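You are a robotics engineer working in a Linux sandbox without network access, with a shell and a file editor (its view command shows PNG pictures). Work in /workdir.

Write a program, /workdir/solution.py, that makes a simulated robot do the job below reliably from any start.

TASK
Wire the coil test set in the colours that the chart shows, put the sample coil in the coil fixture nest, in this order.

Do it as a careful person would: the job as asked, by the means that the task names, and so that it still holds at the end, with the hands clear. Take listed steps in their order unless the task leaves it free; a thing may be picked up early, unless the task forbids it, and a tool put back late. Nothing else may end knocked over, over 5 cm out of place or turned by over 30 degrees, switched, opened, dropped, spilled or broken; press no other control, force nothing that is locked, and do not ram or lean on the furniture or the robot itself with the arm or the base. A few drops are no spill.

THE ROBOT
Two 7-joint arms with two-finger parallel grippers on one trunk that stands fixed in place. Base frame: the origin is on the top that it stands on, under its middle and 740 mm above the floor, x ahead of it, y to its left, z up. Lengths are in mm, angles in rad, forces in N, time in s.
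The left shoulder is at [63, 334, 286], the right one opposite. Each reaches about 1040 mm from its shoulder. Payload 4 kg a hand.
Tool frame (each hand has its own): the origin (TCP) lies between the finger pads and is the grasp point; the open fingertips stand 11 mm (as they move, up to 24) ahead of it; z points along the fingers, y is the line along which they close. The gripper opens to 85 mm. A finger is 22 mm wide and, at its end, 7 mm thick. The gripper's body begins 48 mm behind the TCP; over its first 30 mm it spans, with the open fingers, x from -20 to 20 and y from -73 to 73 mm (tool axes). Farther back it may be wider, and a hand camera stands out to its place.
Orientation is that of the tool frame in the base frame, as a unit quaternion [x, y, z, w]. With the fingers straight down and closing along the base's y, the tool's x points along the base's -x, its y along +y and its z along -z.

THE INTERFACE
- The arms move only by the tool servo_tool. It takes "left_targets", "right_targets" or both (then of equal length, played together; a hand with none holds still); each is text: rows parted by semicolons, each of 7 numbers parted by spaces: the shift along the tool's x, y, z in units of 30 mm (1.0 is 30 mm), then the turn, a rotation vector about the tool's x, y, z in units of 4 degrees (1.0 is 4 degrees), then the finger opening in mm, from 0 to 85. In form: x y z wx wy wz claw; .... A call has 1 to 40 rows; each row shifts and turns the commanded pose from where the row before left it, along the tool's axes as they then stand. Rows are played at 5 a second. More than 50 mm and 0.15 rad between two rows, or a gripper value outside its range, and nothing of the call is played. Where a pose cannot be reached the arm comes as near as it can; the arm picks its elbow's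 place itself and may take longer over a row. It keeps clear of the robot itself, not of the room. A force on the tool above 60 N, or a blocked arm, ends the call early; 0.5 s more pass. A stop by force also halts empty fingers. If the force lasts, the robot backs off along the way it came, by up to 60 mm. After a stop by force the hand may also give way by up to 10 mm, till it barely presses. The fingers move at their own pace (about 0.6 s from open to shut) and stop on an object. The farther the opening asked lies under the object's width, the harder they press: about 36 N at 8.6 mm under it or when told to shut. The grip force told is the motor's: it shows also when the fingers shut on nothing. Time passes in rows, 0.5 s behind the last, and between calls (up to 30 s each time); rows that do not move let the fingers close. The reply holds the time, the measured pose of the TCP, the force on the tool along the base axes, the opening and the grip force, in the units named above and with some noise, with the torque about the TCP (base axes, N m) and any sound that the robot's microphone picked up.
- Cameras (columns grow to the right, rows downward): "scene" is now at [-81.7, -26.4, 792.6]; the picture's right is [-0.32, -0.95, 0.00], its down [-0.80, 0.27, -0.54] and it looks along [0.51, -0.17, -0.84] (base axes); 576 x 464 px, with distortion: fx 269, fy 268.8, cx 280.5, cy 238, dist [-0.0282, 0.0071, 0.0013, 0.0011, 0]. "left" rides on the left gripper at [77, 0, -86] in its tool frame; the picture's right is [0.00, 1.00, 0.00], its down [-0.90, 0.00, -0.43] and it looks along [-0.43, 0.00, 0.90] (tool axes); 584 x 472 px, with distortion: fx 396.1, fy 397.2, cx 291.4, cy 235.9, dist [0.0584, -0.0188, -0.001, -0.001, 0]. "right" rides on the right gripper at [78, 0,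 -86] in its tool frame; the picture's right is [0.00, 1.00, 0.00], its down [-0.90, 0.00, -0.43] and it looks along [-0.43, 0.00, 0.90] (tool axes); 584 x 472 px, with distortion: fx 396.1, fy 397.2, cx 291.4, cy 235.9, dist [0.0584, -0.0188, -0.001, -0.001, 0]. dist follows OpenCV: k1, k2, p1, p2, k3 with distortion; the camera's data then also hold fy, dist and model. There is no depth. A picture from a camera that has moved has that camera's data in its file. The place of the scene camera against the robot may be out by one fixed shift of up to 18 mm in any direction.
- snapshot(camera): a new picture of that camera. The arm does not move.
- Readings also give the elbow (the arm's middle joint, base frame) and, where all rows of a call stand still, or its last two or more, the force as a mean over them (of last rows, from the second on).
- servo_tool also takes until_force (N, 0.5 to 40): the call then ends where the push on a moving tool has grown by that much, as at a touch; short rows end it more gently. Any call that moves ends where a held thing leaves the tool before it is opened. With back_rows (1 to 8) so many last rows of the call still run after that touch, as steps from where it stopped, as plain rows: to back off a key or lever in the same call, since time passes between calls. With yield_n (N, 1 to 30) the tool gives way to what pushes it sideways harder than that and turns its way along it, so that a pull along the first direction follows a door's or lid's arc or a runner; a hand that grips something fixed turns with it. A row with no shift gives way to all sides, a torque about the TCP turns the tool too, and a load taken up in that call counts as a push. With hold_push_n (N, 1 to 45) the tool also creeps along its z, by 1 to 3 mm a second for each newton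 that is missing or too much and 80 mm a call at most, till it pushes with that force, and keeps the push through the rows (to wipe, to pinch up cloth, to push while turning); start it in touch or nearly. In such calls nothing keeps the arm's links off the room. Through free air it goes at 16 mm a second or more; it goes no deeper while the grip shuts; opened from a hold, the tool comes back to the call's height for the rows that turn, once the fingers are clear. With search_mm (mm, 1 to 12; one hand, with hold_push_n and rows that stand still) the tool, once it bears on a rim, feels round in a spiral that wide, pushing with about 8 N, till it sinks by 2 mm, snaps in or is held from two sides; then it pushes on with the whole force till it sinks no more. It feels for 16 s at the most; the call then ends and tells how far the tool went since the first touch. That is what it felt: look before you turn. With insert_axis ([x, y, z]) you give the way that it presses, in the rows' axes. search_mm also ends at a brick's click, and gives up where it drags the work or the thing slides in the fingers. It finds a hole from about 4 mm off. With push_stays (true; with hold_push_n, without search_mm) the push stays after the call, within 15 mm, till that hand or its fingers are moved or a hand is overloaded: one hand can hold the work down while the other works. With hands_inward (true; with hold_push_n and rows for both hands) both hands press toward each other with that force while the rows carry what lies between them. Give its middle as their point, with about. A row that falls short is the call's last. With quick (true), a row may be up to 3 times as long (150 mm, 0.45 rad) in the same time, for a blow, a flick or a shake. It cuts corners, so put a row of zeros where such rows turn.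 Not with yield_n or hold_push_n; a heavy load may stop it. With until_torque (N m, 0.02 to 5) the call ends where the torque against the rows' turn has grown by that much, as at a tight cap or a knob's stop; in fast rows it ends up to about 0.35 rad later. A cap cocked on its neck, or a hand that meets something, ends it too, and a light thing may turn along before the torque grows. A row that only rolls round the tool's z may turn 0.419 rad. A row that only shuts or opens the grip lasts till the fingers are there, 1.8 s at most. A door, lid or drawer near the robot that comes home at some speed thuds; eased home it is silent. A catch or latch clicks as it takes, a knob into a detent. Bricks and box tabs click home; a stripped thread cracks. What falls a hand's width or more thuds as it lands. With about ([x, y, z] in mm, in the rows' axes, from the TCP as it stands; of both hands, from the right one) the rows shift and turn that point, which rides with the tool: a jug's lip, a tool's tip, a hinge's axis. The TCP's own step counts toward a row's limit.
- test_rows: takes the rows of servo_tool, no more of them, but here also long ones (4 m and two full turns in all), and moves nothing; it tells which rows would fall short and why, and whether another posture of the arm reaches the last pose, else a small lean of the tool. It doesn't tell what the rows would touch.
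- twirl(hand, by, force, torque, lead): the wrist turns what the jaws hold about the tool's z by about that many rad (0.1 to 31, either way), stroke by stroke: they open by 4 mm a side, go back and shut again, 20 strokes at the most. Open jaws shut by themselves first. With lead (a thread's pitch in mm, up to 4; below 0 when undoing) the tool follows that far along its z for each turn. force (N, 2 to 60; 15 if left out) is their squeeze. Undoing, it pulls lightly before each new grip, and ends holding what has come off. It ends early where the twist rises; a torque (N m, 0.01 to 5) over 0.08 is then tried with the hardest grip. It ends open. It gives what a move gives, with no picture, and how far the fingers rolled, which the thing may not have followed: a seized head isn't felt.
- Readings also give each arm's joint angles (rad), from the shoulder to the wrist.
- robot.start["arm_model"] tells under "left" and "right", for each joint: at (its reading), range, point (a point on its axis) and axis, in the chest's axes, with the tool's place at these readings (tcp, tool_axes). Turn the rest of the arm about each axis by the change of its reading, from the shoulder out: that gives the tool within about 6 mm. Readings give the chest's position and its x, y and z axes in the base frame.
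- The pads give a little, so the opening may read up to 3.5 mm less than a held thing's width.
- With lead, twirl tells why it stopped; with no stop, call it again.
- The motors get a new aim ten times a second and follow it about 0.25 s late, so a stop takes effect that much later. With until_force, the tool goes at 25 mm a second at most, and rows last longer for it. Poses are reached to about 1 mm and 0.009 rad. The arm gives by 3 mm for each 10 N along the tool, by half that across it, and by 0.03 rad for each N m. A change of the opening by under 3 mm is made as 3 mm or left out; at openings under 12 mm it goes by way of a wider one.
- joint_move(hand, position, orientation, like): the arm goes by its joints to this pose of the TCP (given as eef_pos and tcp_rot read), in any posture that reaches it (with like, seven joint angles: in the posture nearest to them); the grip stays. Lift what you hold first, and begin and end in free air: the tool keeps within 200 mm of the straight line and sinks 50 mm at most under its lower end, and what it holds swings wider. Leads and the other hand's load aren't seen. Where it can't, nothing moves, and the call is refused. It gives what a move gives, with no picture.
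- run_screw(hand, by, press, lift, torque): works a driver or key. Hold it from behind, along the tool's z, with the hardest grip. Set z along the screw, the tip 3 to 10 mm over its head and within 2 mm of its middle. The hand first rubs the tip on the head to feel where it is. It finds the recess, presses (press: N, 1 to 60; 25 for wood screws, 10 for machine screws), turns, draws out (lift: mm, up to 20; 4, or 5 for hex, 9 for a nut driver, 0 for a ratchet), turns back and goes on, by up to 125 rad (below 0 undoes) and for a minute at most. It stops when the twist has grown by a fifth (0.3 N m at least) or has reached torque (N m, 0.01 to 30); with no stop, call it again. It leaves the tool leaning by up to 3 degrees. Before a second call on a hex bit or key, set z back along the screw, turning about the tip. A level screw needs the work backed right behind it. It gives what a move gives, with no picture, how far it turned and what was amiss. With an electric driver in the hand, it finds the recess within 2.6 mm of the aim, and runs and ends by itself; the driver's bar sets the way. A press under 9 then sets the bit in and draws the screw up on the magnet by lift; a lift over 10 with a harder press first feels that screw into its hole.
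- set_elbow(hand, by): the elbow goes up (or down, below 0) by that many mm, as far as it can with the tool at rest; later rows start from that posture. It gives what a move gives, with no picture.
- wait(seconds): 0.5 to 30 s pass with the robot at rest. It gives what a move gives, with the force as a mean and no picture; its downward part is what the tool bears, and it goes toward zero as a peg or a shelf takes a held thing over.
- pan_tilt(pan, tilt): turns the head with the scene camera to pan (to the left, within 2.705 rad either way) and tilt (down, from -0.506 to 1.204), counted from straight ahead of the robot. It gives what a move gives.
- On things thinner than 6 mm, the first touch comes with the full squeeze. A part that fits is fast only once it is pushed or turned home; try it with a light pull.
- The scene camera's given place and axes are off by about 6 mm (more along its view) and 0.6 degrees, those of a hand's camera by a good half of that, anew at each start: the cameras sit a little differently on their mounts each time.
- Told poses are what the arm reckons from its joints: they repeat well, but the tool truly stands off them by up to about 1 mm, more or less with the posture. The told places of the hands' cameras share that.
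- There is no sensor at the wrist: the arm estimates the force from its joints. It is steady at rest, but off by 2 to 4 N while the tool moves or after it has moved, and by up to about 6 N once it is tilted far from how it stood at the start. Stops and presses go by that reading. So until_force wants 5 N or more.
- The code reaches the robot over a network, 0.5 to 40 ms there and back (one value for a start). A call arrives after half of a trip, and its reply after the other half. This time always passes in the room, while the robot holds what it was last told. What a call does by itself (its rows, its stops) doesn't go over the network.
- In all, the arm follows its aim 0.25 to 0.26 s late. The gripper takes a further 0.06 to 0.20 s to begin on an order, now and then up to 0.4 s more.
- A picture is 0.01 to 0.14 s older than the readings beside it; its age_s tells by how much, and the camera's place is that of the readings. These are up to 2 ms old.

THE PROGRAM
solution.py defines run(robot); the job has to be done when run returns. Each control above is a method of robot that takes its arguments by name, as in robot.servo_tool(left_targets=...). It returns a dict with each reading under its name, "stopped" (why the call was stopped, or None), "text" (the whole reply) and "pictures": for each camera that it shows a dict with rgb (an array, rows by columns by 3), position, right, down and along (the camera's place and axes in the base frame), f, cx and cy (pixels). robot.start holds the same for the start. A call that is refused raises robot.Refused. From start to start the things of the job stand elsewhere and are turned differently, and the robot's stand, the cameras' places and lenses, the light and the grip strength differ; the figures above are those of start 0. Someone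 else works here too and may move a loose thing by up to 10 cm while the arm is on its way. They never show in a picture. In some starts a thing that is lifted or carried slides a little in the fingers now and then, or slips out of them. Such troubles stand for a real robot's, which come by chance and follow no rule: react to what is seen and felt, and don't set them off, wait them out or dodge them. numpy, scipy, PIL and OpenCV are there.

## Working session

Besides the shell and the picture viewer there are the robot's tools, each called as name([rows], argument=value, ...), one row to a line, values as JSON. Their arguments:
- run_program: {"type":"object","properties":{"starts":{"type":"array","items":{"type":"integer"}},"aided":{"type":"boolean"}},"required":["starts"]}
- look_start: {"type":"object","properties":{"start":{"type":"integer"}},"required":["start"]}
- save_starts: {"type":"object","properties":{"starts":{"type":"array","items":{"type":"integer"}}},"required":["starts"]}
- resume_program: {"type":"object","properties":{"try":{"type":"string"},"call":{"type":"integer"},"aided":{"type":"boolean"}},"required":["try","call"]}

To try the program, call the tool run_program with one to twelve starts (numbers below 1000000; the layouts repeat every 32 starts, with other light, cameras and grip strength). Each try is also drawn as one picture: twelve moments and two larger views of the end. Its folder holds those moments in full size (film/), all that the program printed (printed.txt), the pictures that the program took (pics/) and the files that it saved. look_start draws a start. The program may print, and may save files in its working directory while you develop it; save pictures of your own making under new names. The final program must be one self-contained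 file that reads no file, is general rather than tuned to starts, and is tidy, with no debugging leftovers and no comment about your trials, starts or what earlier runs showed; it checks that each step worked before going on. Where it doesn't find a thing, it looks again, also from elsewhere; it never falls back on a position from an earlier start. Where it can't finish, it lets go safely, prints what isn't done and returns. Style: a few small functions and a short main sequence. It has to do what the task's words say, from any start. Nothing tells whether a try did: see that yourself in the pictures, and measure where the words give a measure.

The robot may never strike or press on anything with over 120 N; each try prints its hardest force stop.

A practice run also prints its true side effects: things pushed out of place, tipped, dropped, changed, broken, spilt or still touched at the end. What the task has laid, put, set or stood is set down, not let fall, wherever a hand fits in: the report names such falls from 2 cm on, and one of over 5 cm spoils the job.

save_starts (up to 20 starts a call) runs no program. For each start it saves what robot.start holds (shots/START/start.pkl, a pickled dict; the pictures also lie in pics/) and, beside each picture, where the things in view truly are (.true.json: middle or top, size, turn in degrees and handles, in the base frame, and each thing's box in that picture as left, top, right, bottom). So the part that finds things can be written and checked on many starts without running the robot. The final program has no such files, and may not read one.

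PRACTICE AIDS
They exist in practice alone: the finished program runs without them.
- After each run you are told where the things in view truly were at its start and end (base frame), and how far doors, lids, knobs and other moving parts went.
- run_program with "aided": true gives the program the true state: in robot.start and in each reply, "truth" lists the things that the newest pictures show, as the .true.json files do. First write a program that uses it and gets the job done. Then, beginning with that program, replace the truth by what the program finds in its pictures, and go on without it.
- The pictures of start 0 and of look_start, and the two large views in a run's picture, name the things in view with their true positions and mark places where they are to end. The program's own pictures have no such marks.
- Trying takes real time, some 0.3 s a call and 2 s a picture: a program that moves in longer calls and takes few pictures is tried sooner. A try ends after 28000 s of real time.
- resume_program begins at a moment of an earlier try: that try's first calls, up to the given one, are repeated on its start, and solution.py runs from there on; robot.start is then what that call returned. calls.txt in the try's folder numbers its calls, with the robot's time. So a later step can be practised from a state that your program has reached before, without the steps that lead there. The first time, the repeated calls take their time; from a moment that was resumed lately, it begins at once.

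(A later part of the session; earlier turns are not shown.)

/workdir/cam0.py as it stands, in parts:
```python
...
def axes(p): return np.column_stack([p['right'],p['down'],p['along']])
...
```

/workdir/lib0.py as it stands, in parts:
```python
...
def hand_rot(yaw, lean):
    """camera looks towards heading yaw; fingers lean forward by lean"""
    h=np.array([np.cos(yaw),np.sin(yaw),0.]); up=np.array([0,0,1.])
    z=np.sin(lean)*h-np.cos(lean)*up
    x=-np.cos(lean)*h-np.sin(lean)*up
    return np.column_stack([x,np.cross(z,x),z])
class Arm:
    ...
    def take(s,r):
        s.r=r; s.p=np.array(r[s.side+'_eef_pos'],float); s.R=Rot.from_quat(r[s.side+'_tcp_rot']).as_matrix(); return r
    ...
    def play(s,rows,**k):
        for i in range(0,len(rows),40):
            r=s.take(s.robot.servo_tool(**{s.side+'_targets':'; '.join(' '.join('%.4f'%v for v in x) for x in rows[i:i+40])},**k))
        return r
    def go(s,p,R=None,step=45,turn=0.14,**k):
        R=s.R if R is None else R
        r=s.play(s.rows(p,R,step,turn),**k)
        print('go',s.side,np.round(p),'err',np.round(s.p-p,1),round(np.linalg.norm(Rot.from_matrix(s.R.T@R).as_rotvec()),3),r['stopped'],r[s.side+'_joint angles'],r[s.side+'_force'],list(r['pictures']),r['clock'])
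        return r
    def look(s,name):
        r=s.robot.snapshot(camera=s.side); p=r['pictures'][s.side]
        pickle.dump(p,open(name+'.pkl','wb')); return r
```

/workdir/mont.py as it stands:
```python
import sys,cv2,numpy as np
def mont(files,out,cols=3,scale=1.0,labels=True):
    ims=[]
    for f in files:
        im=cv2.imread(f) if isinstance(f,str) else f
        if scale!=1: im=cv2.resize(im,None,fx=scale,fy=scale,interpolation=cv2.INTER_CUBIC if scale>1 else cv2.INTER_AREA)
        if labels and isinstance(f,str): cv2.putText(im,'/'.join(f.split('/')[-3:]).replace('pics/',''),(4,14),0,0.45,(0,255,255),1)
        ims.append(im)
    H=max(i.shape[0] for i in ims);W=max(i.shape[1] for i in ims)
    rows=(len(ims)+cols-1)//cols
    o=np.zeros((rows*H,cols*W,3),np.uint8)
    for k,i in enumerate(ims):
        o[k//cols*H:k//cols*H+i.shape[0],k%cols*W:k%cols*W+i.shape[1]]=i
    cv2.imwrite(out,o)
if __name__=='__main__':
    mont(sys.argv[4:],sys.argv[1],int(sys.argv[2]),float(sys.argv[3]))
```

resume_program(try="runs/005_start0", call=29)

```text
start 0: the program ran to its end; ended at 69 s after 29 calls; force stops 0; side effects: kelvin blue lead b is still touched; picture: runs/006_start0/film.png
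truly, at the start (base frame, mm): red lead middle [581.0, -318.0, 2.0]; red plug middle [314.0, -314.0, 7.0], turned 89.0 degrees; red plug middle [848.0, -322.0, 7.0], turned -91.0 degrees; black lead middle [455.0, -301.0, 2.0]; black plug middle [188.0, -305.0, 7.0], turned 91.0 degrees; black plug middle [722.0, -296.0, 7.0], turned -89.0 degrees; yellow lead middle [565.0, -213.0, 3.0]; yellow plug middle [298.0, -209.0, 7.0], turned 90.0 degrees; yellow plug middle [830.0, -236.0, 7.0], turned -98.0 degrees; green lead middle [345.0, -173.0, 3.0]; green plug middle [89.0, -120.0, 7.0], turned 93.0 degrees; green plug middle [603.0, -225.0, 7.0], turned -91.0 degrees; blue lead middle [490.0, -179.0, 2.0]; blue plug middle [224.0, -156.0, 7.0], turned 86.0 degrees; blue plug middle [756.0, -201.0, 7.0], turned -95.0 degrees; sample coil middle [898.0, -132.0, 21.0], turned 22.0 degrees
truly, at the end (base frame, mm): red lead middle [581.0, -318.0, 2.0]; red plug middle [314.0, -314.0, 7.0], turned 89.0 degrees; red plug middle [848.0, -322.0, 7.0], turned -91.0 degrees; black lead middle [455.0, -301.0, 2.0]; black plug middle [188.0, -305.0, 7.0], turned 91.0 degrees; black plug middle [722.0, -296.0, 7.0], turned -89.0 degrees; yellow lead middle [565.0, -214.0, 3.0]; yellow plug middle [298.0, -209.0, 7.0], turned 90.0 degrees; yellow plug middle [830.0, -236.0, 7.0], turned -98.0 degrees; green lead middle [345.0, -173.0, 3.0]; green plug middle [89.0, -120.0, 7.0], turned 93.0 degrees; green plug middle [603.0, -225.0, 7.0], turned -91.0 degrees; blue lead middle [537.0, -196.0, 8.0]; blue plug middle [275.0, -159.0, 7.0], turned 79.0 degrees; blue plug middle [745.0, -137.0, 33.0], turned 0.0 degrees; sample coil middle [898.0, -132.0, 21.0], turned 22.0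 degrees
 745. -121.   50.] err [ 0.2 -6.5  0.9] 0.004 stopped in row 12 (right hand): the force on the tool changed by as much as was asked; the commanded pose now lies on the row's line, as far along as the tool got [0.353, 1.244, 0.677, 0.663, -0.922, 1.386, -1.468] [-0.1, -2.1, 1.0] [] 56.0
# touch [ 745.2 -127.5   50.6] [-0.1, -2.1, 1.0] 12.8 stopped in row 12 (right hand): the force on the tool changed by as much as was asked; the commanded pose now lies on the row's line, as far along as the tool got []
go right [ 745. -145.   51.] err [-0.8 -0.7 -1.4] 0.004 None [0.333, 1.236, 0.672, 0.693, -0.916, 1.379, -1.429] [-1.5, 0.5, 0.5] [] 57.6
# back [ 744.4 -145.7   49.2] [-1.5, 0.5, 0.5] 12.8 None []
go right [ 745. -145.   53.] err [ 0.1  0.3 -0.3] 0.007 None [0.335, 1.239, 0.677, 0.67, -0.909, 1.395, -1.447] [-1.5, -0.1, 0.4] [] 58.3
go right [ 745. -145.   53.] err [-0.1 -0.2  0.6] 0.003 None [0.332, 1.234, 0.672, 0.682, -0.915, 1.389, -1.436] [-1.6, 0.0, 0.3] [] 59.0
# start 0 1.5 [ 744.9 -145.2   53.3] [-1.6, 0.0, 0.3] 12.8 None []
go right [ 745. -121.   53.] err [ 0.  -6.1 -1.4] 0.011 None [0.354, 1.248, 0.674, 0.646, -0.902, 1.395, -1.487] [-2.2, -7.2, 0.5] [] 62.1
# touch [ 745.  -127.1   51.3] [-2.2, -7.2, 0.5] 12.8 None []
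go right [ 745. -145.   51.] err [-0.4  6.3  1.8] 0.012 None [0.332, 1.234, 0.658, 0.677, -0.911, 1.388, -1.442] [-1.8, 0.2, 1.3] [] 63.6
# back [ 744.6 -138.7   53.1] [-1.8, 0.2, 1.3] 12.8 None []
go right [ 745. -145.   54.] err [0.1 0.3 0. ] 0.007 None [0.333, 1.229, 0.663, 0.689, -0.902, 1.381, -1.435] [-1.5, 0.4, 0.5] [] 64.3
go right [ 745. -145.   54.] err [ 0.1 -0.3  0.5] 0.007 None [0.328, 1.237, 0.665, 0.66, -0.897, 1.403, -1.452] [-1.2, 0.7, 0.7] [] 65.0
# start 0 3 [ 745.1 -145.3   54.7] [-1.2, 0.7, 0.7] 12.8 None []
go right [ 745. -121.   54.] err [ -0.3 -14.2  -3.1] 0.007 stopped in row 10 (right hand): the force on the tool changed by as much as was asked; the commanded pose now lies on the row's line, as far along as the tool got [0.339, 1.244, 0.661, 0.653, -0.895, 1.395, -1.473] [0.8, 2.5, -2.0] [] 67.4
# touch [ 744.7 -135.2   51.1] [0.8, 2.5, -2.0] 12.8 stopped in row 10 (right hand): the force on the tool changed by as much as was asked; the commanded pose now lies on the row's line, as far along as the tool got []
go right [ 745. -145.   51.] err [ 0.6 -1.2  2.8] 0.006 None [0.328, 1.229, 0.654, 0.686, -0.897, 1.381, -1.442] [-0.2, 1.2, 1.0] [] 68.5
# back [ 745.3 -146.2   53.9] [-0.2, 1.2, 1.0] 12.8 None []
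```

```bash
cd /workdir; grep -E '^#' runs/006_start0/printed.txt | sed 's/(right hand).*got//'| cut -c1-200; grep -iE 'sound|click|hear' runs/006_start0/printed.txt | cut -c1-200; python3 mont.py v/a.png 3 1.1 $(ls runs/006_start0/pics/*right.png | tail -3)
```

```text
# start 0 0 [ 744.9 -144.5   51.7] [-0.9, 1.3, 0.5] 13.2 None []
# touch [ 744.6 -127.3   50.7] [-2.4, -1.5, 1.0] 13.2 stopped in row 12  []
# push [ 745.2 -126.2   51. ] [-3.5, -9.5, 2.1] 12.8 None []
# pull [ 745.4 -127.1   50.5] [-0.5, -0.5, -0.4] 12.8 stopped in row 9  []
# back [ 745.5 -144.8   51.8] [-1.9, 0.8, 1.2] 12.8 None []
# start 1.2 0 [ 746.8 -144.7   51.7] [-1.4, 0.2, 0.3] 12.8 None []
# touch [ 745.  -127.3   50.6] [-1.5, -1.3, 1.0] 12.8 stopped in row 12  []
# back [ 745.8 -145.6   50.3] [-0.7, 0.5, 1.8] 12.8 None []
# start 2.4 0 [ 747.9 -145.1   50.6] [-0.7, 0.3, 0.9] 12.8 None []
# touch [ 746.7 -137.1   51.2] [-3.1, -1.2, 1.5] 12.8 stopped in row 9  []
# back [ 748.3 -144.9   52.6] [-1.7, 1.4, 1.2] 12.8 None []
# start 0 -1.5 [ 744.7 -144.8   49.2] [-2.3, 0.8, 0.4] 12.8 None []
# touch [ 745.2 -127.5   50.6] [-0.1, -2.1, 1.0] 12.8 stopped in row 12  []
# back [ 744.4 -145.7   49.2] [-1.5, 0.5, 0.5] 12.8 None []
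# start 0 1.5 [ 744.9 -145.2   53.3] [-1.6, 0.0, 0.3] 12.8 None []
# touch [ 745.  -127.1   51.3] [-2.2, -7.2, 0.5] 12.8 None []
# back [ 744.6 -138.7   53.1] [-1.8, 0.2, 1.3] 12.8 None []
# start 0 3 [ 745.1 -145.3   54.7] [-1.2, 0.7, 0.7] 12.8 None []
# touch [ 744.7 -135.2   51.1] [0.8, 2.5, -2.0] 12.8 stopped in row 10  []
# back [ 745.3 -146.2   53.9] [-0.2, 1.2, 1.0] 12.8 None []
```

View /workdir/v/a.png

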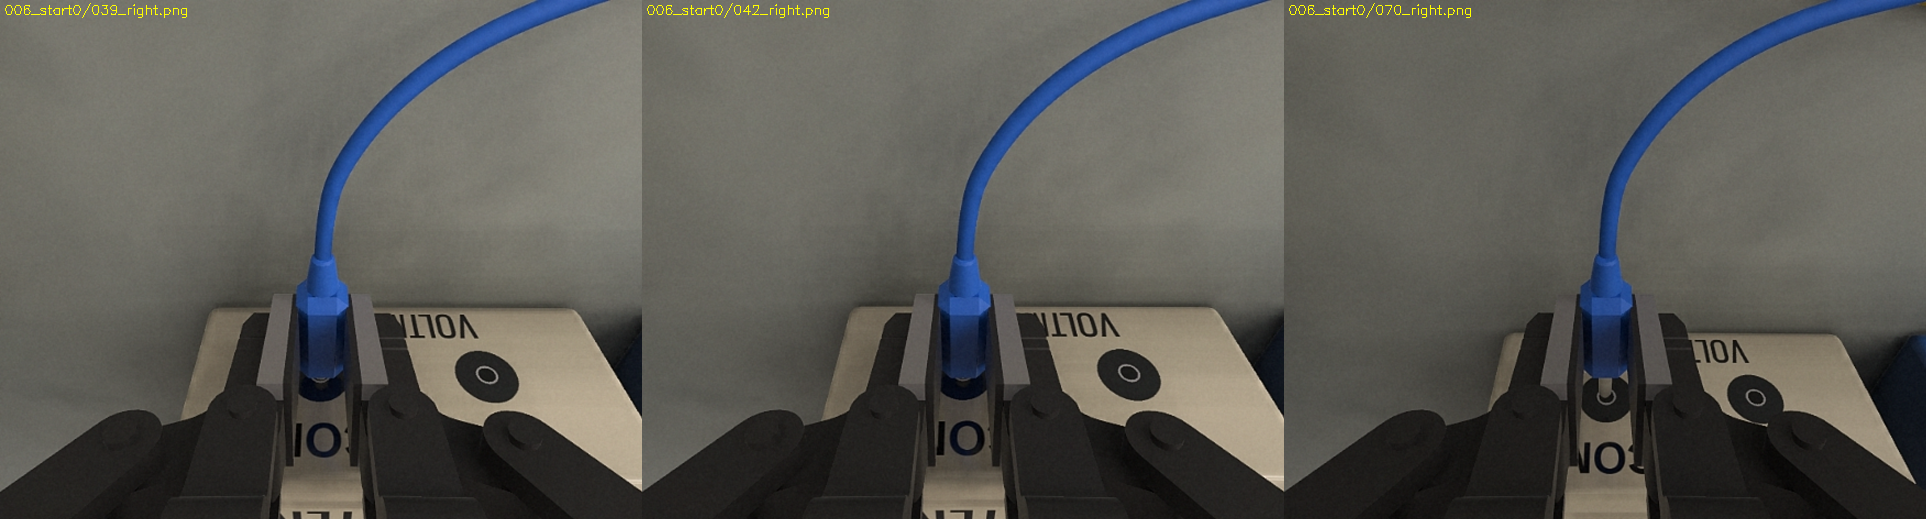

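```bash
cd /workdir; cat lib0.py > solution.py; cat >> solution.py <<'E'
D=np.radians
def run(robot):
    a=Arm(robot,'right'); a.claw=0
    R=hand_rot(D(90),D(15)); P=np.array([745,-145,51.2])
    def rep(tag,r):
        skip=('left_','right_','clock','chest','head','right joints')
        print('#',tag,a.p,r['right_force'],r['right_wrist_torque'],r['right_gripper_width'],r['clock'],[l for l in r['text'].split('\n') if not l.startswith(skip)])
    ax=R.T@[0,1,0]
    def step(d,n=1,**k): return a.play([list(R.T@np.array(d)/30/n)+[0,0,0,0]]*n,**k)
    a.go(P,R)
    rep('in',step([0,17,0],8))
    for i in range(9): rep('+3',step([0,3,0],2))
    a.look('home')
    for i in range(17): rep('-3',step([0,-3,0],2))
    a.go(P,R);a.go(P+[3.5,3,-2],R)
    rep('search',step([0,0,0],10,hold_push_n=25,search_mm=5,insert_axis=list(ax))); a.look('home2')
    rep('hold',step([0,0,0],10,hold_push_n=30,insert_axis=list(ax)))
    rep('wait',a.take(robot.wait(seconds=.5)))
    rep('open',a.play([[0]*6+[24]])); a.claw=24; a.look('open')
    a.go(a.p+[0,-10,40],R); a.look('end')
E
```

```text
(no output)
```

resume_program(try="runs/005_start0", call=29)

```text
start 0: the program ran to its end; ended at 70 s after 39 calls; force stops 0; side effects: none; picture: runs/007_start0/film.png
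truly, at the start (base frame, mm): red lead middle [581.0, -318.0, 2.0]; red plug middle [314.0, -314.0, 7.0], turned 89.0 degrees; red plug middle [848.0, -322.0, 7.0], turned -91.0 degrees; black lead middle [455.0, -301.0, 2.0]; black plug middle [188.0, -305.0, 7.0], turned 91.0 degrees; black plug middle [722.0, -296.0, 7.0], turned -89.0 degrees; yellow lead middle [565.0, -213.0, 3.0]; yellow plug middle [298.0, -209.0, 7.0], turned 90.0 degrees; yellow plug middle [830.0, -236.0, 7.0], turned -98.0 degrees; green lead middle [345.0, -173.0, 3.0]; green plug middle [89.0, -120.0, 7.0], turned 93.0 degrees; green plug middle [603.0, -225.0, 7.0], turned -91.0 degrees; blue lead middle [490.0, -179.0, 2.0]; blue plug middle [224.0, -156.0, 7.0], turned 86.0 degrees; blue plug middle [756.0, -201.0, 7.0], turned -95.0 degrees; sample coil middle [898.0, -132.0, 21.0], turned 22.0 degrees
truly, at the end (base frame, mm): red lead middle [581.0, -318.0, 2.0]; red plug middle [314.0, -314.0, 7.0], turned 89.0 degrees; red plug middle [848.0, -322.0, 7.0], turned -91.0 degrees; black lead middle [455.0, -301.0, 2.0]; black plug middle [188.0, -305.0, 7.0], turned 91.0 degrees; black plug middle [722.0, -296.0, 7.0], turned -89.0 degrees; yellow lead middle [565.0, -215.0, 3.0]; yellow plug middle [298.0, -209.0, 7.0], turned 90.0 degrees; yellow plug middle [830.0, -236.0, 7.0], turned -99.0 degrees; green lead middle [345.0, -173.0, 3.0]; green plug middle [89.0, -120.0, 7.0], turned 93.0 degrees; green plug middle [603.0, -226.0, 7.0], turned -91.0 degrees; blue lead middle [538.0, -189.0, 7.0]; blue plug middle [276.0, -159.0, 7.0], turned 79.0 degrees; blue plug middle [745.0, -113.0, 30.0], turned 0.0 degrees; sample coil middle [898.0, -132.0, 21.0], turned 22.0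 degrees
[0.04, -0.21, 0.07] 12.8 39.9 []
# +3 [ 745.2 -121.8   51.2] [-7.4, -19.3, 3.5] [0.04, -0.18, 0.11] 13.2 40.8 []
# +3 [ 745.2 -121.8   51.3] [-8.7, -22.5, 4.5] [0.01, -0.15, 0.15] 13.2 41.8 []
# -3 [ 745.2 -121.7   51.3] [-8.4, -20.1, 4.1] [-0.05, -0.16, 0.08] 13.2 42.7 []
# -3 [ 745.2 -121.8   51.2] [-7.1, -16.8, 3.3] [-0.06, -0.18, 0.0] 13.2 43.6 []
# -3 [ 745.2 -121.8   51.2] [-5.5, -13.3, 2.4] [-0.04, -0.21, -0.09] 13.2 44.5 []
# -3 [ 745.2 -121.9   51. ] [-3.9, -10.0, 1.6] [0.0, -0.26, -0.13] 13.2 45.4 []
# -3 [ 745.2 -121.9   51. ] [-3.8, -7.7, 1.3] [0.02, -0.26, -0.14] 13.2 46.3 []
# -3 [ 745.2 -122.    50.9] [-2.6, -4.4, 0.7] [0.04, -0.3, -0.17] 13.2 47.2 []
# -3 [ 745.2 -122.1   50.7] [-1.3, -1.3, 0.1] [0.09, -0.31, -0.22] 13.2 48.1 []
# -3 [ 745.2 -122.1   50.7] [0.6, 2.5, -1.8] [0.1, -0.36, -0.28] 12.8 49.0 []
# -3 [ 745.1 -122.2   50.6] [0.5, 4.3, -2.0] [0.14, -0.33, -0.27] 12.8 49.9 []
# -3 [ 745.2 -122.3   50.7] [3.7, 7.8, -3.1] [0.18, -0.39, -0.38] 12.8 50.8 []
# -3 [ 745.3 -124.9   50.5] [2.4, 9.5, -2.5] [0.03, -0.43, -0.31] 12.8 51.7 []
# -3 [ 745.1 -136.5   51.3] [-0.6, 0.5, 0.3] [0.11, 0.05, -0.19] 12.8 52.6 ['heard: pop']
# -3 [ 745.1 -138.9   51.4] [-1.2, 0.9, 0.3] [0.11, 0.06, -0.17] 12.8 53.5 []
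# -3 [ 745.2 -141.9   51.4] [-0.8, 0.5, 1.1] [0.07, 0.08, -0.14] 12.8 54.4 []
# -3 [ 745.2 -145.6   52.2] [-0.4, -0.1, 0.8] [0.19, 0.11, -0.16] 12.8 55.3 []
# -3 [ 745.1 -147.9   51.8] [-0.6, 0.6, 1.5] [0.05, 0.07, -0.14] 12.8 56.2 []
# -3 [ 745.2 -151.7   51.7] [-0.4, 0.6, 2.3] [-0.02, 0.06, -0.07] 12.8 57.1 []
go right [ 745. -145.   51.] err [0.4 0.4 0.5] 0.008 None [0.353, 1.244, 0.737, 0.684, -0.965, 1.401, -1.424] [-1.5, -0.5, 2.4] [] 57.8
go right [ 748. -142.   49.] err [-0.4 -0.7 -0.6] 0.009 None [0.339, 1.26, 0.73, 0.653, -0.972, 1.412, -1.445] [-1.1, 0.7, 1.6] [] 58.6
# search [ 745.8 -121.2   51.8] [-1.5, -1.7, 0.6] [0.25, -0.22, -0.12] 12.8 63.6 ['the right tool went since the first touch: [-2.9, 16.7, 2.5]', 'heard: snap', 'stopped in row 10 (right hand): it sank and bears again, or is held from two sides; the commanded pose is now the measured one']
# hold [ 746.  -120.5   51.7] [-12.9, -29.0, 9.0] [-0.03, 0.03, 0.29] 13.2 66.2 []
# wait [ 746.  -120.5   51.7] [-12.8, -28.9, 9.0] [-0.03, 0.02, 0.3] 13.2 67.2 []
# open [ 745.9 -120.6   51.6] [-1.3, -1.0, 1.3] [0.15, -0.24, -0.11] 23.9 68.5 []
go right [ 746. -131.   92.] err [-0.8 23.1 -1.8] 0.03 None [0.368, 1.204, 0.689, 0.632, -0.932, 1.433, -1.504] [-0.4, -0.8, 0.8] [] 69.5
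```

```bash
cd /workdir; grep -E '^#' runs/007_start0/printed.txt | cut -c1-500; python3 mont.py v/a.png 2 1.1 $(ls runs/007_start0/pics/*right.png | tail -4)
```

```text
# in [ 745.2 -130.    51. ] [-1.9, -2.2, 0.7] [-0.05, -0.31, -0.23] 13.2 33.6 []
# +3 [ 745.2 -128.    51.2] [-2.7, -3.8, 1.7] [-0.06, -0.25, -0.23] 13.2 34.5 []
# +3 [ 745.  -127.5   50.9] [-2.6, -5.9, 2.1] [-0.13, -0.2, -0.22] 13.2 35.4 []
# +3 [ 745.1 -126.7   51.3] [-4.6, -8.1, 2.8] [-0.16, -0.11, -0.15] 12.8 36.3 []
# +3 [ 745.4 -123.2   51.3] [-4.2, -8.5, 1.7] [-0.06, -0.21, -0.13] 12.8 37.2 ['heard: snap']
# +3 [ 745.1 -121.9   51.1] [-4.9, -10.5, 1.8] [0.01, -0.24, -0.07] 12.8 38.1 []
# +3 [ 745.1 -121.9   51.1] [-5.7, -13.6, 2.2] [0.04, -0.24, 0.0] 12.8 39.0 []
# +3 [ 745.2 -121.8   51.2] [-7.4, -17.1, 3.1] [0.04, -0.21, 0.07] 12.8 39.9 []
# +3 [ 745.2 -121.8   51.2] [-7.4, -19.3, 3.5] [0.04, -0.18, 0.11] 13.2 40.8 []
# +3 [ 745.2 -121.8   51.3] [-8.7, -22.5, 4.5] [0.01, -0.15, 0.15] 13.2 41.8 []
# -3 [ 745.2 -121.7   51.3] [-8.4, -20.1, 4.1] [-0.05, -0.16, 0.08] 13.2 42.7 []
# -3 [ 745.2 -121.8   51.2] [-7.1, -16.8, 3.3] [-0.06, -0.18, 0.0] 13.2 43.6 []
# -3 [ 745.2 -121.8   51.2] [-5.5, -13.3, 2.4] [-0.04, -0.21, -0.09] 13.2 44.5 []
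# -3 [ 745.2 -121.9   51. ] [-3.9, -10.0, 1.6] [0.0, -0.26, -0.13] 13.2 45.4 []
# -3 [ 745.2 -121.9   51. ] [-3.8, -7.7, 1.3] [0.02, -0.26, -0.14] 13.2 46.3 []
# -3 [ 745.2 -122.    50.9] [-2.6, -4.4, 0.7] [0.04, -0.3, -0.17] 13.2 47.2 []
# -3 [ 745.2 -122.1   50.7] [-1.3, -1.3, 0.1] [0.09, -0.31, -0.22] 13.2 48.1 []
# -3 [ 745.2 -122.1   50.7] [0.6, 2.5, -1.8] [0.1, -0.36, -0.28] 12.8 49.0 []
# -3 [ 745.1 -122.2   50.6] [0.5, 4.3, -2.0] [0.14, -0.33, -0.27] 12.8 49.9 []
# -3 [ 745.2 -122.3   50.7] [3.7, 7.8, -3.1] [0.18, -0.39, -0.38] 12.8 50.8 []
# -3 [ 745.3 -124.9   50.5] [2.4, 9.5, -2.5] [0.03, -0.43, -0.31] 12.8 51.7 []
# -3 [ 745.1 -136.5   51.3] [-0.6, 0.5, 0.3] [0.11, 0.05, -0.19] 12.8 52.6 ['heard: pop']
# -3 [ 745.1 -138.9   51.4] [-1.2, 0.9, 0.3] [0.11, 0.06, -0.17] 12.8 53.5 []
# -3 [ 745.2 -141.9   51.4] [-0.8, 0.5, 1.1] [0.07, 0.08, -0.14] 12.8 54.4 []
# -3 [ 745.2 -145.6   52.2] [-0.4, -0.1, 0.8] [0.19, 0.11, -0.16] 12.8 55.3 []
# -3 [ 745.1 -147.9   51.8] [-0.6, 0.6, 1.5] [0.05, 0.07, -0.14] 12.8 56.2 []
# -3 [ 745.2 -151.7   51.7] [-0.4, 0.6, 2.3] [-0.02, 0.06, -0.07] 12.8 57.1 []
# search [ 745.8 -121.2   51.8] [-1.5, -1.7, 0.6] [0.25, -0.22, -0.12] 12.8 63.6 ['the right tool went since the first touch: [-2.9, 16.7, 2.5]', 'heard: snap', 'stopped in row 10 (right hand): it sank and bears again, or is held from two sides; the commanded pose is now the measured one']
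# hold [ 746.  -120.5   51.7] [-12.9, -29.0, 9.0] [-0.03, 0.03, 0.29] 13.2 66.2 []
# wait [ 746.  -120.5   51.7] [-12.8, -28.9, 9.0] [-0.03, 0.02, 0.3] 13.2 67.2 []
# open [ 745.9 -120.6   51.6] [-1.3, -1.0, 1.3] [0.15, -0.24, -0.11] 23.9 68.5 []
```

View /workdir/v/a.png

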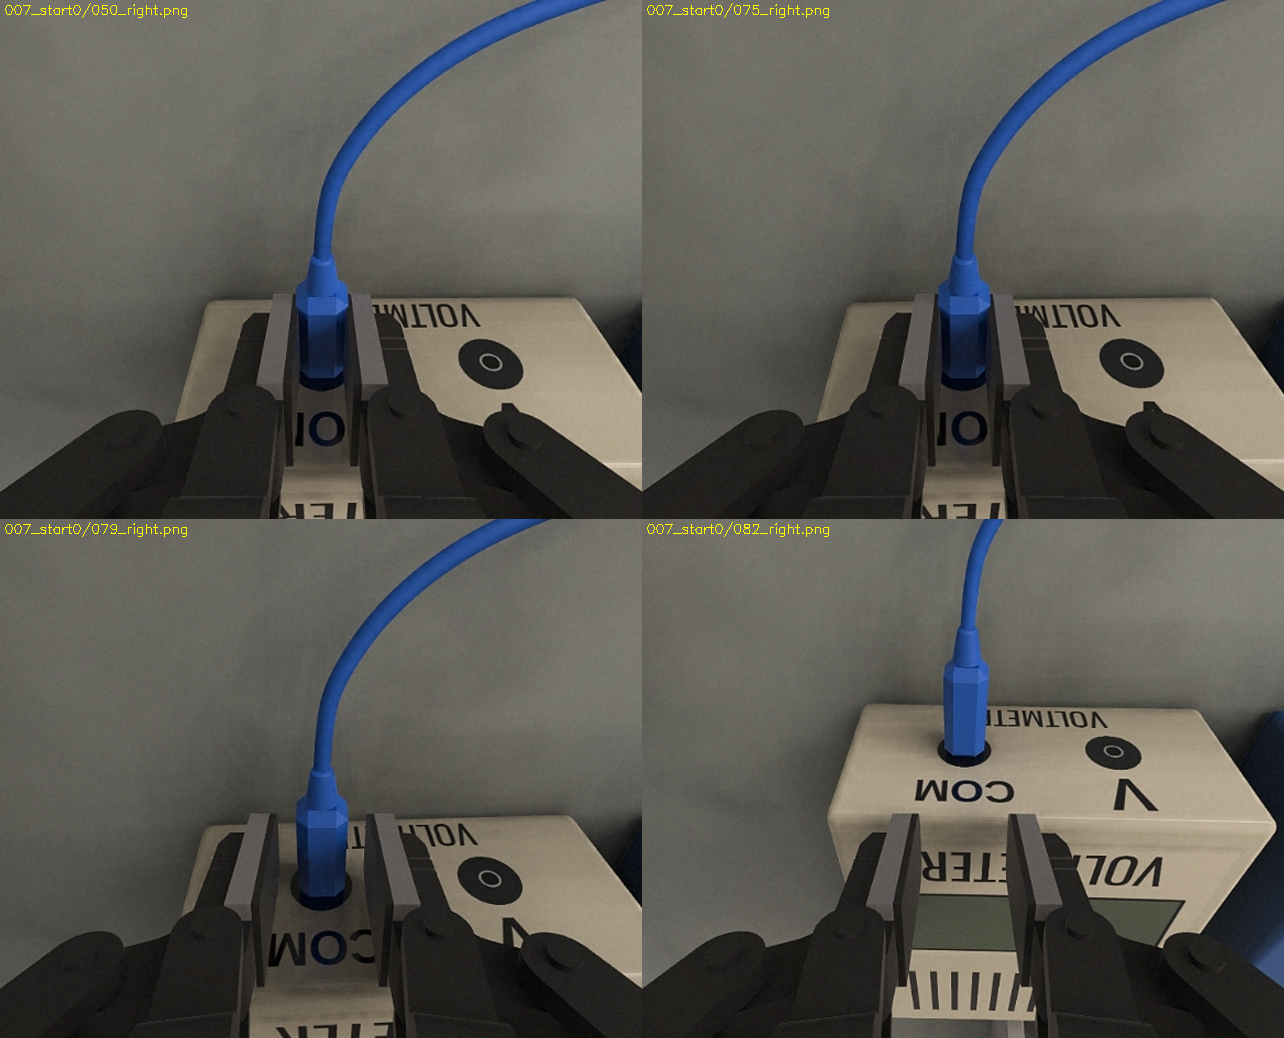

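```bash
cd /workdir; mkdir -p src
cat > src/a_base.py <<'E'
"""Wires the coil test set as its chart shows, then puts the sample coil in the fixture's nest.

The arm on the side of the leads does the work. Places are given in the bench frame: x runs along
the row of sockets from left to right, y points into the sockets, z is the height over the bench.
"""
from dataclasses import dataclass, field, replace
from itertools import combinations, product

import cv2
import numpy as np
from scipy import ndimage, sparse
from scipy.optimize import least_squares
from scipy.spatial.transform import Rotation

UP = np.array([0.0, 0.0, 1.0])
INWARD = np.array([0.0, 1.0, 0.0])
COLOURS = ("red", "yellow", "green", "blue", "black")
HUES = {"red": 0.0, "yellow": 48.0, "green": 135.0, "blue": 220.0}
CASE_TOP = 64.0  # height of the instruments
OPEN = 85.0
SHUT = 0.0
TRAVEL_Z = 170.0  # the empty hand changes its posture at this height or above


class Unfinished(Exception):
    """The job can't be taken any further."""


# ---------------------------------------------------------------- geometry

def vec(*values):
    return np.array(values, float)


def norm(vector):
    return np.linalg.norm(vector, axis=-1)


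def turn(vector):
    """Rotation matrix of a rotation vector."""
    return cv2.Rodrigues(np.asarray(vector, float))[0]


def turn_between(first, second):
    """Rotation vector, in the first frame's axes, that leads to the second frame."""
    return Rotation.from_matrix(first.T @ second).as_rotvec()


def level(heading):
    return vec(np.cos(heading), np.sin(heading), 0.0)


def heading_of(vector):
    return np.arctan2(vector[1], vector[0])


def wrap(angle, period=2 * np.pi):
    return (angle + period / 2) % period - period / 2


def disc(diameter):
    return cv2.getStructuringElement(cv2.MORPH_ELLIPSE, (diameter, diameter))


def opened(mask, diameter):
    return cv2.morphologyEx(mask.astype(np.uint8), cv2.MORPH_OPEN, disc(diameter)) > 0


def grown(mask, diameter):
    return cv2.dilate(mask.astype(np.uint8), disc(diameter)) > 0


def largest_blob(mask):
    labels, count = ndimage.label(mask)
    return labels == 1 + np.argmax(np.bincount(labels.ravel())[1:]) if count else mask


def attitude(heading, lean=0.0, roll=0.0, flipped=False):
    """Tool axes with the fingers down, leaning forward along a heading and rolled about it (rad).

    The camera is behind the fingers and looks ahead; flipped, it is ahead and looks back.
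    """
    ahead = level(heading)
    z = np.sin(lean) * ahead - np.cos(lean) * UP
    x = (np.cos(lean) * ahead + np.sin(lean) * UP) * (1 if flipped else -1)
    return turn(roll * ahead) @ np.column_stack([x, np.cross(z, x), z])


@dataclass
class Pose:
    at: np.ndarray
    axes: np.ndarray

    def __call__(self, points):
        """Points of this frame, in the outer frame."""
        return self.at + np.asarray(points, float) @ self.axes.T

    def __matmul__(self, other):
        return Pose(self(other.at), self.axes @ other.axes)

    def __add__(self, shift):
        return Pose(self.at + shift, self.axes)

    def inverse(self):
        return Pose(-self.at @ self.axes, self.axes.T)

    def toward(self, other, share):
        return Pose(self.at + share * (other.at - self.at),
                    self.axes @ turn(share * turn_between(self.axes, other.axes)))

    def at_height(self, z):
        return self + (z - self.at[2]) * UP


def small_move(values):
    """Pose of a shift (mm) followed by a rotation vector."""
    return Pose(np.asarray(values[:3], float), turn(values[3:6]))


class Grid:
    """A raster on a plane: a corner, and the steps from column to column and from row to row."""

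    def __init__(self, corner, across, down, columns, rows):
        self.corner, self.across, self.down = vec(*corner), vec(*across), vec(*down)
        self.shape, self.step = (int(rows), int(columns)), norm(self.across)

    @classmethod
    def flat(cls, low, high, z, step):
        return cls((low[0], low[1], z), (step, 0, 0), (0, step, 0),
                   (high[0] - low[0]) / step, (high[1] - low[1]) / step)

    def point(self, row, column):
        return self.corner + np.multiply.outer(row, self.down) + np.multiply.outer(column, self.across)

    def points(self):
        return self.point(*np.indices(self.shape))

    def cells(self, points):
        """Row and column indices of the cells nearest to the points."""
        offset = (np.asarray(points) - self.corner) / self.step ** 2
        return tuple(np.clip(np.rint(offset @ axis).astype(int), 0, size - 1)
                     for axis, size in zip((self.down, self.across), self.shape))


@dataclass
class View:
    """A picture with the pose of its camera, and the pixels that the hand's own fingers hide."""
    picture: dict
    camera: Pose
    hidden: np.ndarray = None
    memo: dict = field(default_factory=dict)

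    @property
    def rgb(self):
        return self.picture["rgb"]

    def project(self, points):
        local = self.camera.inverse()(points)
        flat = np.clip(local[..., :2] / np.maximum(local[..., 2:], 1.0), -1.5, 1.5)
        x, y, pic = flat[..., 0], flat[..., 1], self.picture
        k1, k2, p1, p2, k3 = pic.get("dist", np.zeros(5))
        r2 = x * x + y * y
        gain = 1 + r2 * (k1 + r2 * (k2 + r2 * k3))
        column = x * gain + 2 * p1 * x * y + p2 * (r2 + 2 * x * x)
        row = y * gain + 2 * p2 * x * y + p1 * (r2 + 2 * y * y)
        return np.stack([pic["cx"] + pic["f"] * column, pic["cy"] + pic.get("fy", pic["f"]) * row], -1)

    def sample(self, image, points):
        """Values of a picture-sized image at a raster of points in space; 0 outside the picture."""
        pixels = self.project(points).astype(np.float32)
        return cv2.remap(image.astype(np.float32), pixels[..., 0], pixels[..., 1], cv2.INTER_LINEAR)

    def sees(self, points):
        free = np.ones(self.rgb.shape[:2]) if self.hidden is None else ~self.hidden
        return self.sample(free, points) > 0.99

    def outline(self, points):
        """Mask of the pixels covered by the convex hull of some points in space."""
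        mask = np.zeros(self.rgb.shape[:2], np.uint8)
        cv2.fillConvexPoly(mask, cv2.convexHull(np.rint(self.project(points)).astype(np.int32)), 1)
        return mask > 0


def camera_of(picture):
    return Pose(vec(*picture["position"]), np.column_stack([picture[k] for k in ("right", "down", "along")]))
E
python3 - <<'E'
import pickle,sys
exec(open('src/a_base.py').read())
ims=[]
for s in range(32):
    d=pickle.load(open(f'shots/{s}/start.pkl','rb')); p=d['pictures']['scene']
    v=View(p,camera_of(p)); g=Grid.flat((0,-600),(1100,600),CASE_TOP,4); P=g.points()
    im=v.sample(v.rgb,P)
    blue=(im[...,2]>1.5*im[...,0]+5)&(im[...,2]>1.15*im[...,1])
    b=largest_blob(opened(blue,7)); c,(w,h),a=cv2.minAreaRect(P[b][:,:2].astype(np.float32))
    med=[np.percentile(im[(abs(P[...,0]-c[0])<180)&(abs(P[...,1]-c[1]-sg*260)<100)&v.sees(P)].min(-1),[25,50]) for sg in(-1,1)]
    print(s,np.round(c),round(w),round(h),round(a),np.round(med).tolist())
    ims.append(im[::-1,:,::-1].astype(np.uint8))
from mont import mont
mont(ims[:12],'v/a.png',6,1.0)
E
```

```text
0 [548. -52.] 112 224 90 [[55.0, 78.0], [104.0, 127.0]]
1 [422.  52.] 104 108 90 [[62.0, 84.0], [92.0, 99.0]]
2 [452. -32.] 96 96 90 [[37.0, 64.0], [84.0, 104.0]]
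3 [476. -48.] 104 136 90 [[39.0, 67.0], [95.0, 120.0]]
4 [418.  32.] 104 100 90 [[65.0, 105.0], [84.0, 92.0]]
5 [506. -28.] 212 104 0 [[32.0, 69.0], [95.0, 114.0]]
6 [520. -38.] 216 108 0 [[40.0, 66.0], [92.0, 115.0]]
7 [548. -54.] 108 224 90 [[51.0, 72.0], [105.0, 129.0]]
8 [476. -42.] 108 128 90 [[43.0, 65.0], [88.0, 110.0]]
9 [484. -52.] 104 112 90 [[54.0, 69.0], [90.0, 115.0]]
10 [518. -48.] 212 104 0 [[29.0, 58.0], [85.0, 103.0]]
11 [476. -56.] 104 112 90 [[33.0, 62.0], [82.0, 101.0]]
12 [472. -36.] 104 104 90 [[33.0, 51.0], [71.0, 86.0]]
13 [526. -46.] 220 108 0 [[32.0, 64.0], [100.0, 120.0]]
14 [516. -42.] 108 216 90 [[38.0, 69.0], [101.0, 123.0]]
15 [494. -66.] 108 124 90 [[44.0, 69.0], [97.0, 125.0]]
16 [470. -40.] 104 116 90 [[47.0, 73.0], [102.0, 127.0]]
17 [524. -58.] 108 216 90 [[31.0, 63.0], [82.0, 102.0]]
18 [522. -42.] 108 220 90 [[58.0, 87.0], [121.0, 150.0]]
19 [520. -58.] 216 108 0 [[46.0, 68.0], [94.0, 118.0]]
20 [ 480. -104.] 104 104 90 [[45.0, 69.0], [84.0, 104.0]]
21 [470. -76.] 104 108 90 [[39.0, 61.0], [92.0, 113.0]]
22 [496. -26.] 108 120 90 [[50.0, 64.0], [84.0, 102.0]]
23 [468. -48.] 104 120 90 [[41.0, 74.0], [114.0, 137.0]]
24 [478. -54.] 108 116 90 [[44.0, 59.0], [83.0, 106.0]]
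25 [396.  32.] 72 64 90 [[55.0, 75.0], [83.0, 92.0]]
26 [562. -58.] 108 220 90 [[43.0, 63.0], [87.0, 103.0]]
27 [468. -34.] 100 104 90 [[47.0, 80.0], [104.0, 139.0]]
28 [528. -46.] 108 224 90 [[51.0, 69.0], [98.0, 122.0]]
29 [512. -58.] 216 108 0 [[51.0, 85.0], [131.0, 160.0]]
30 [394.  52.] 104 84 90 [[72.0, 108.0], [118.0, 125.0]]
31 [ 582. -106.] 108 220 90 [[30.0, 71.0], [97.0, 117.0]]
```

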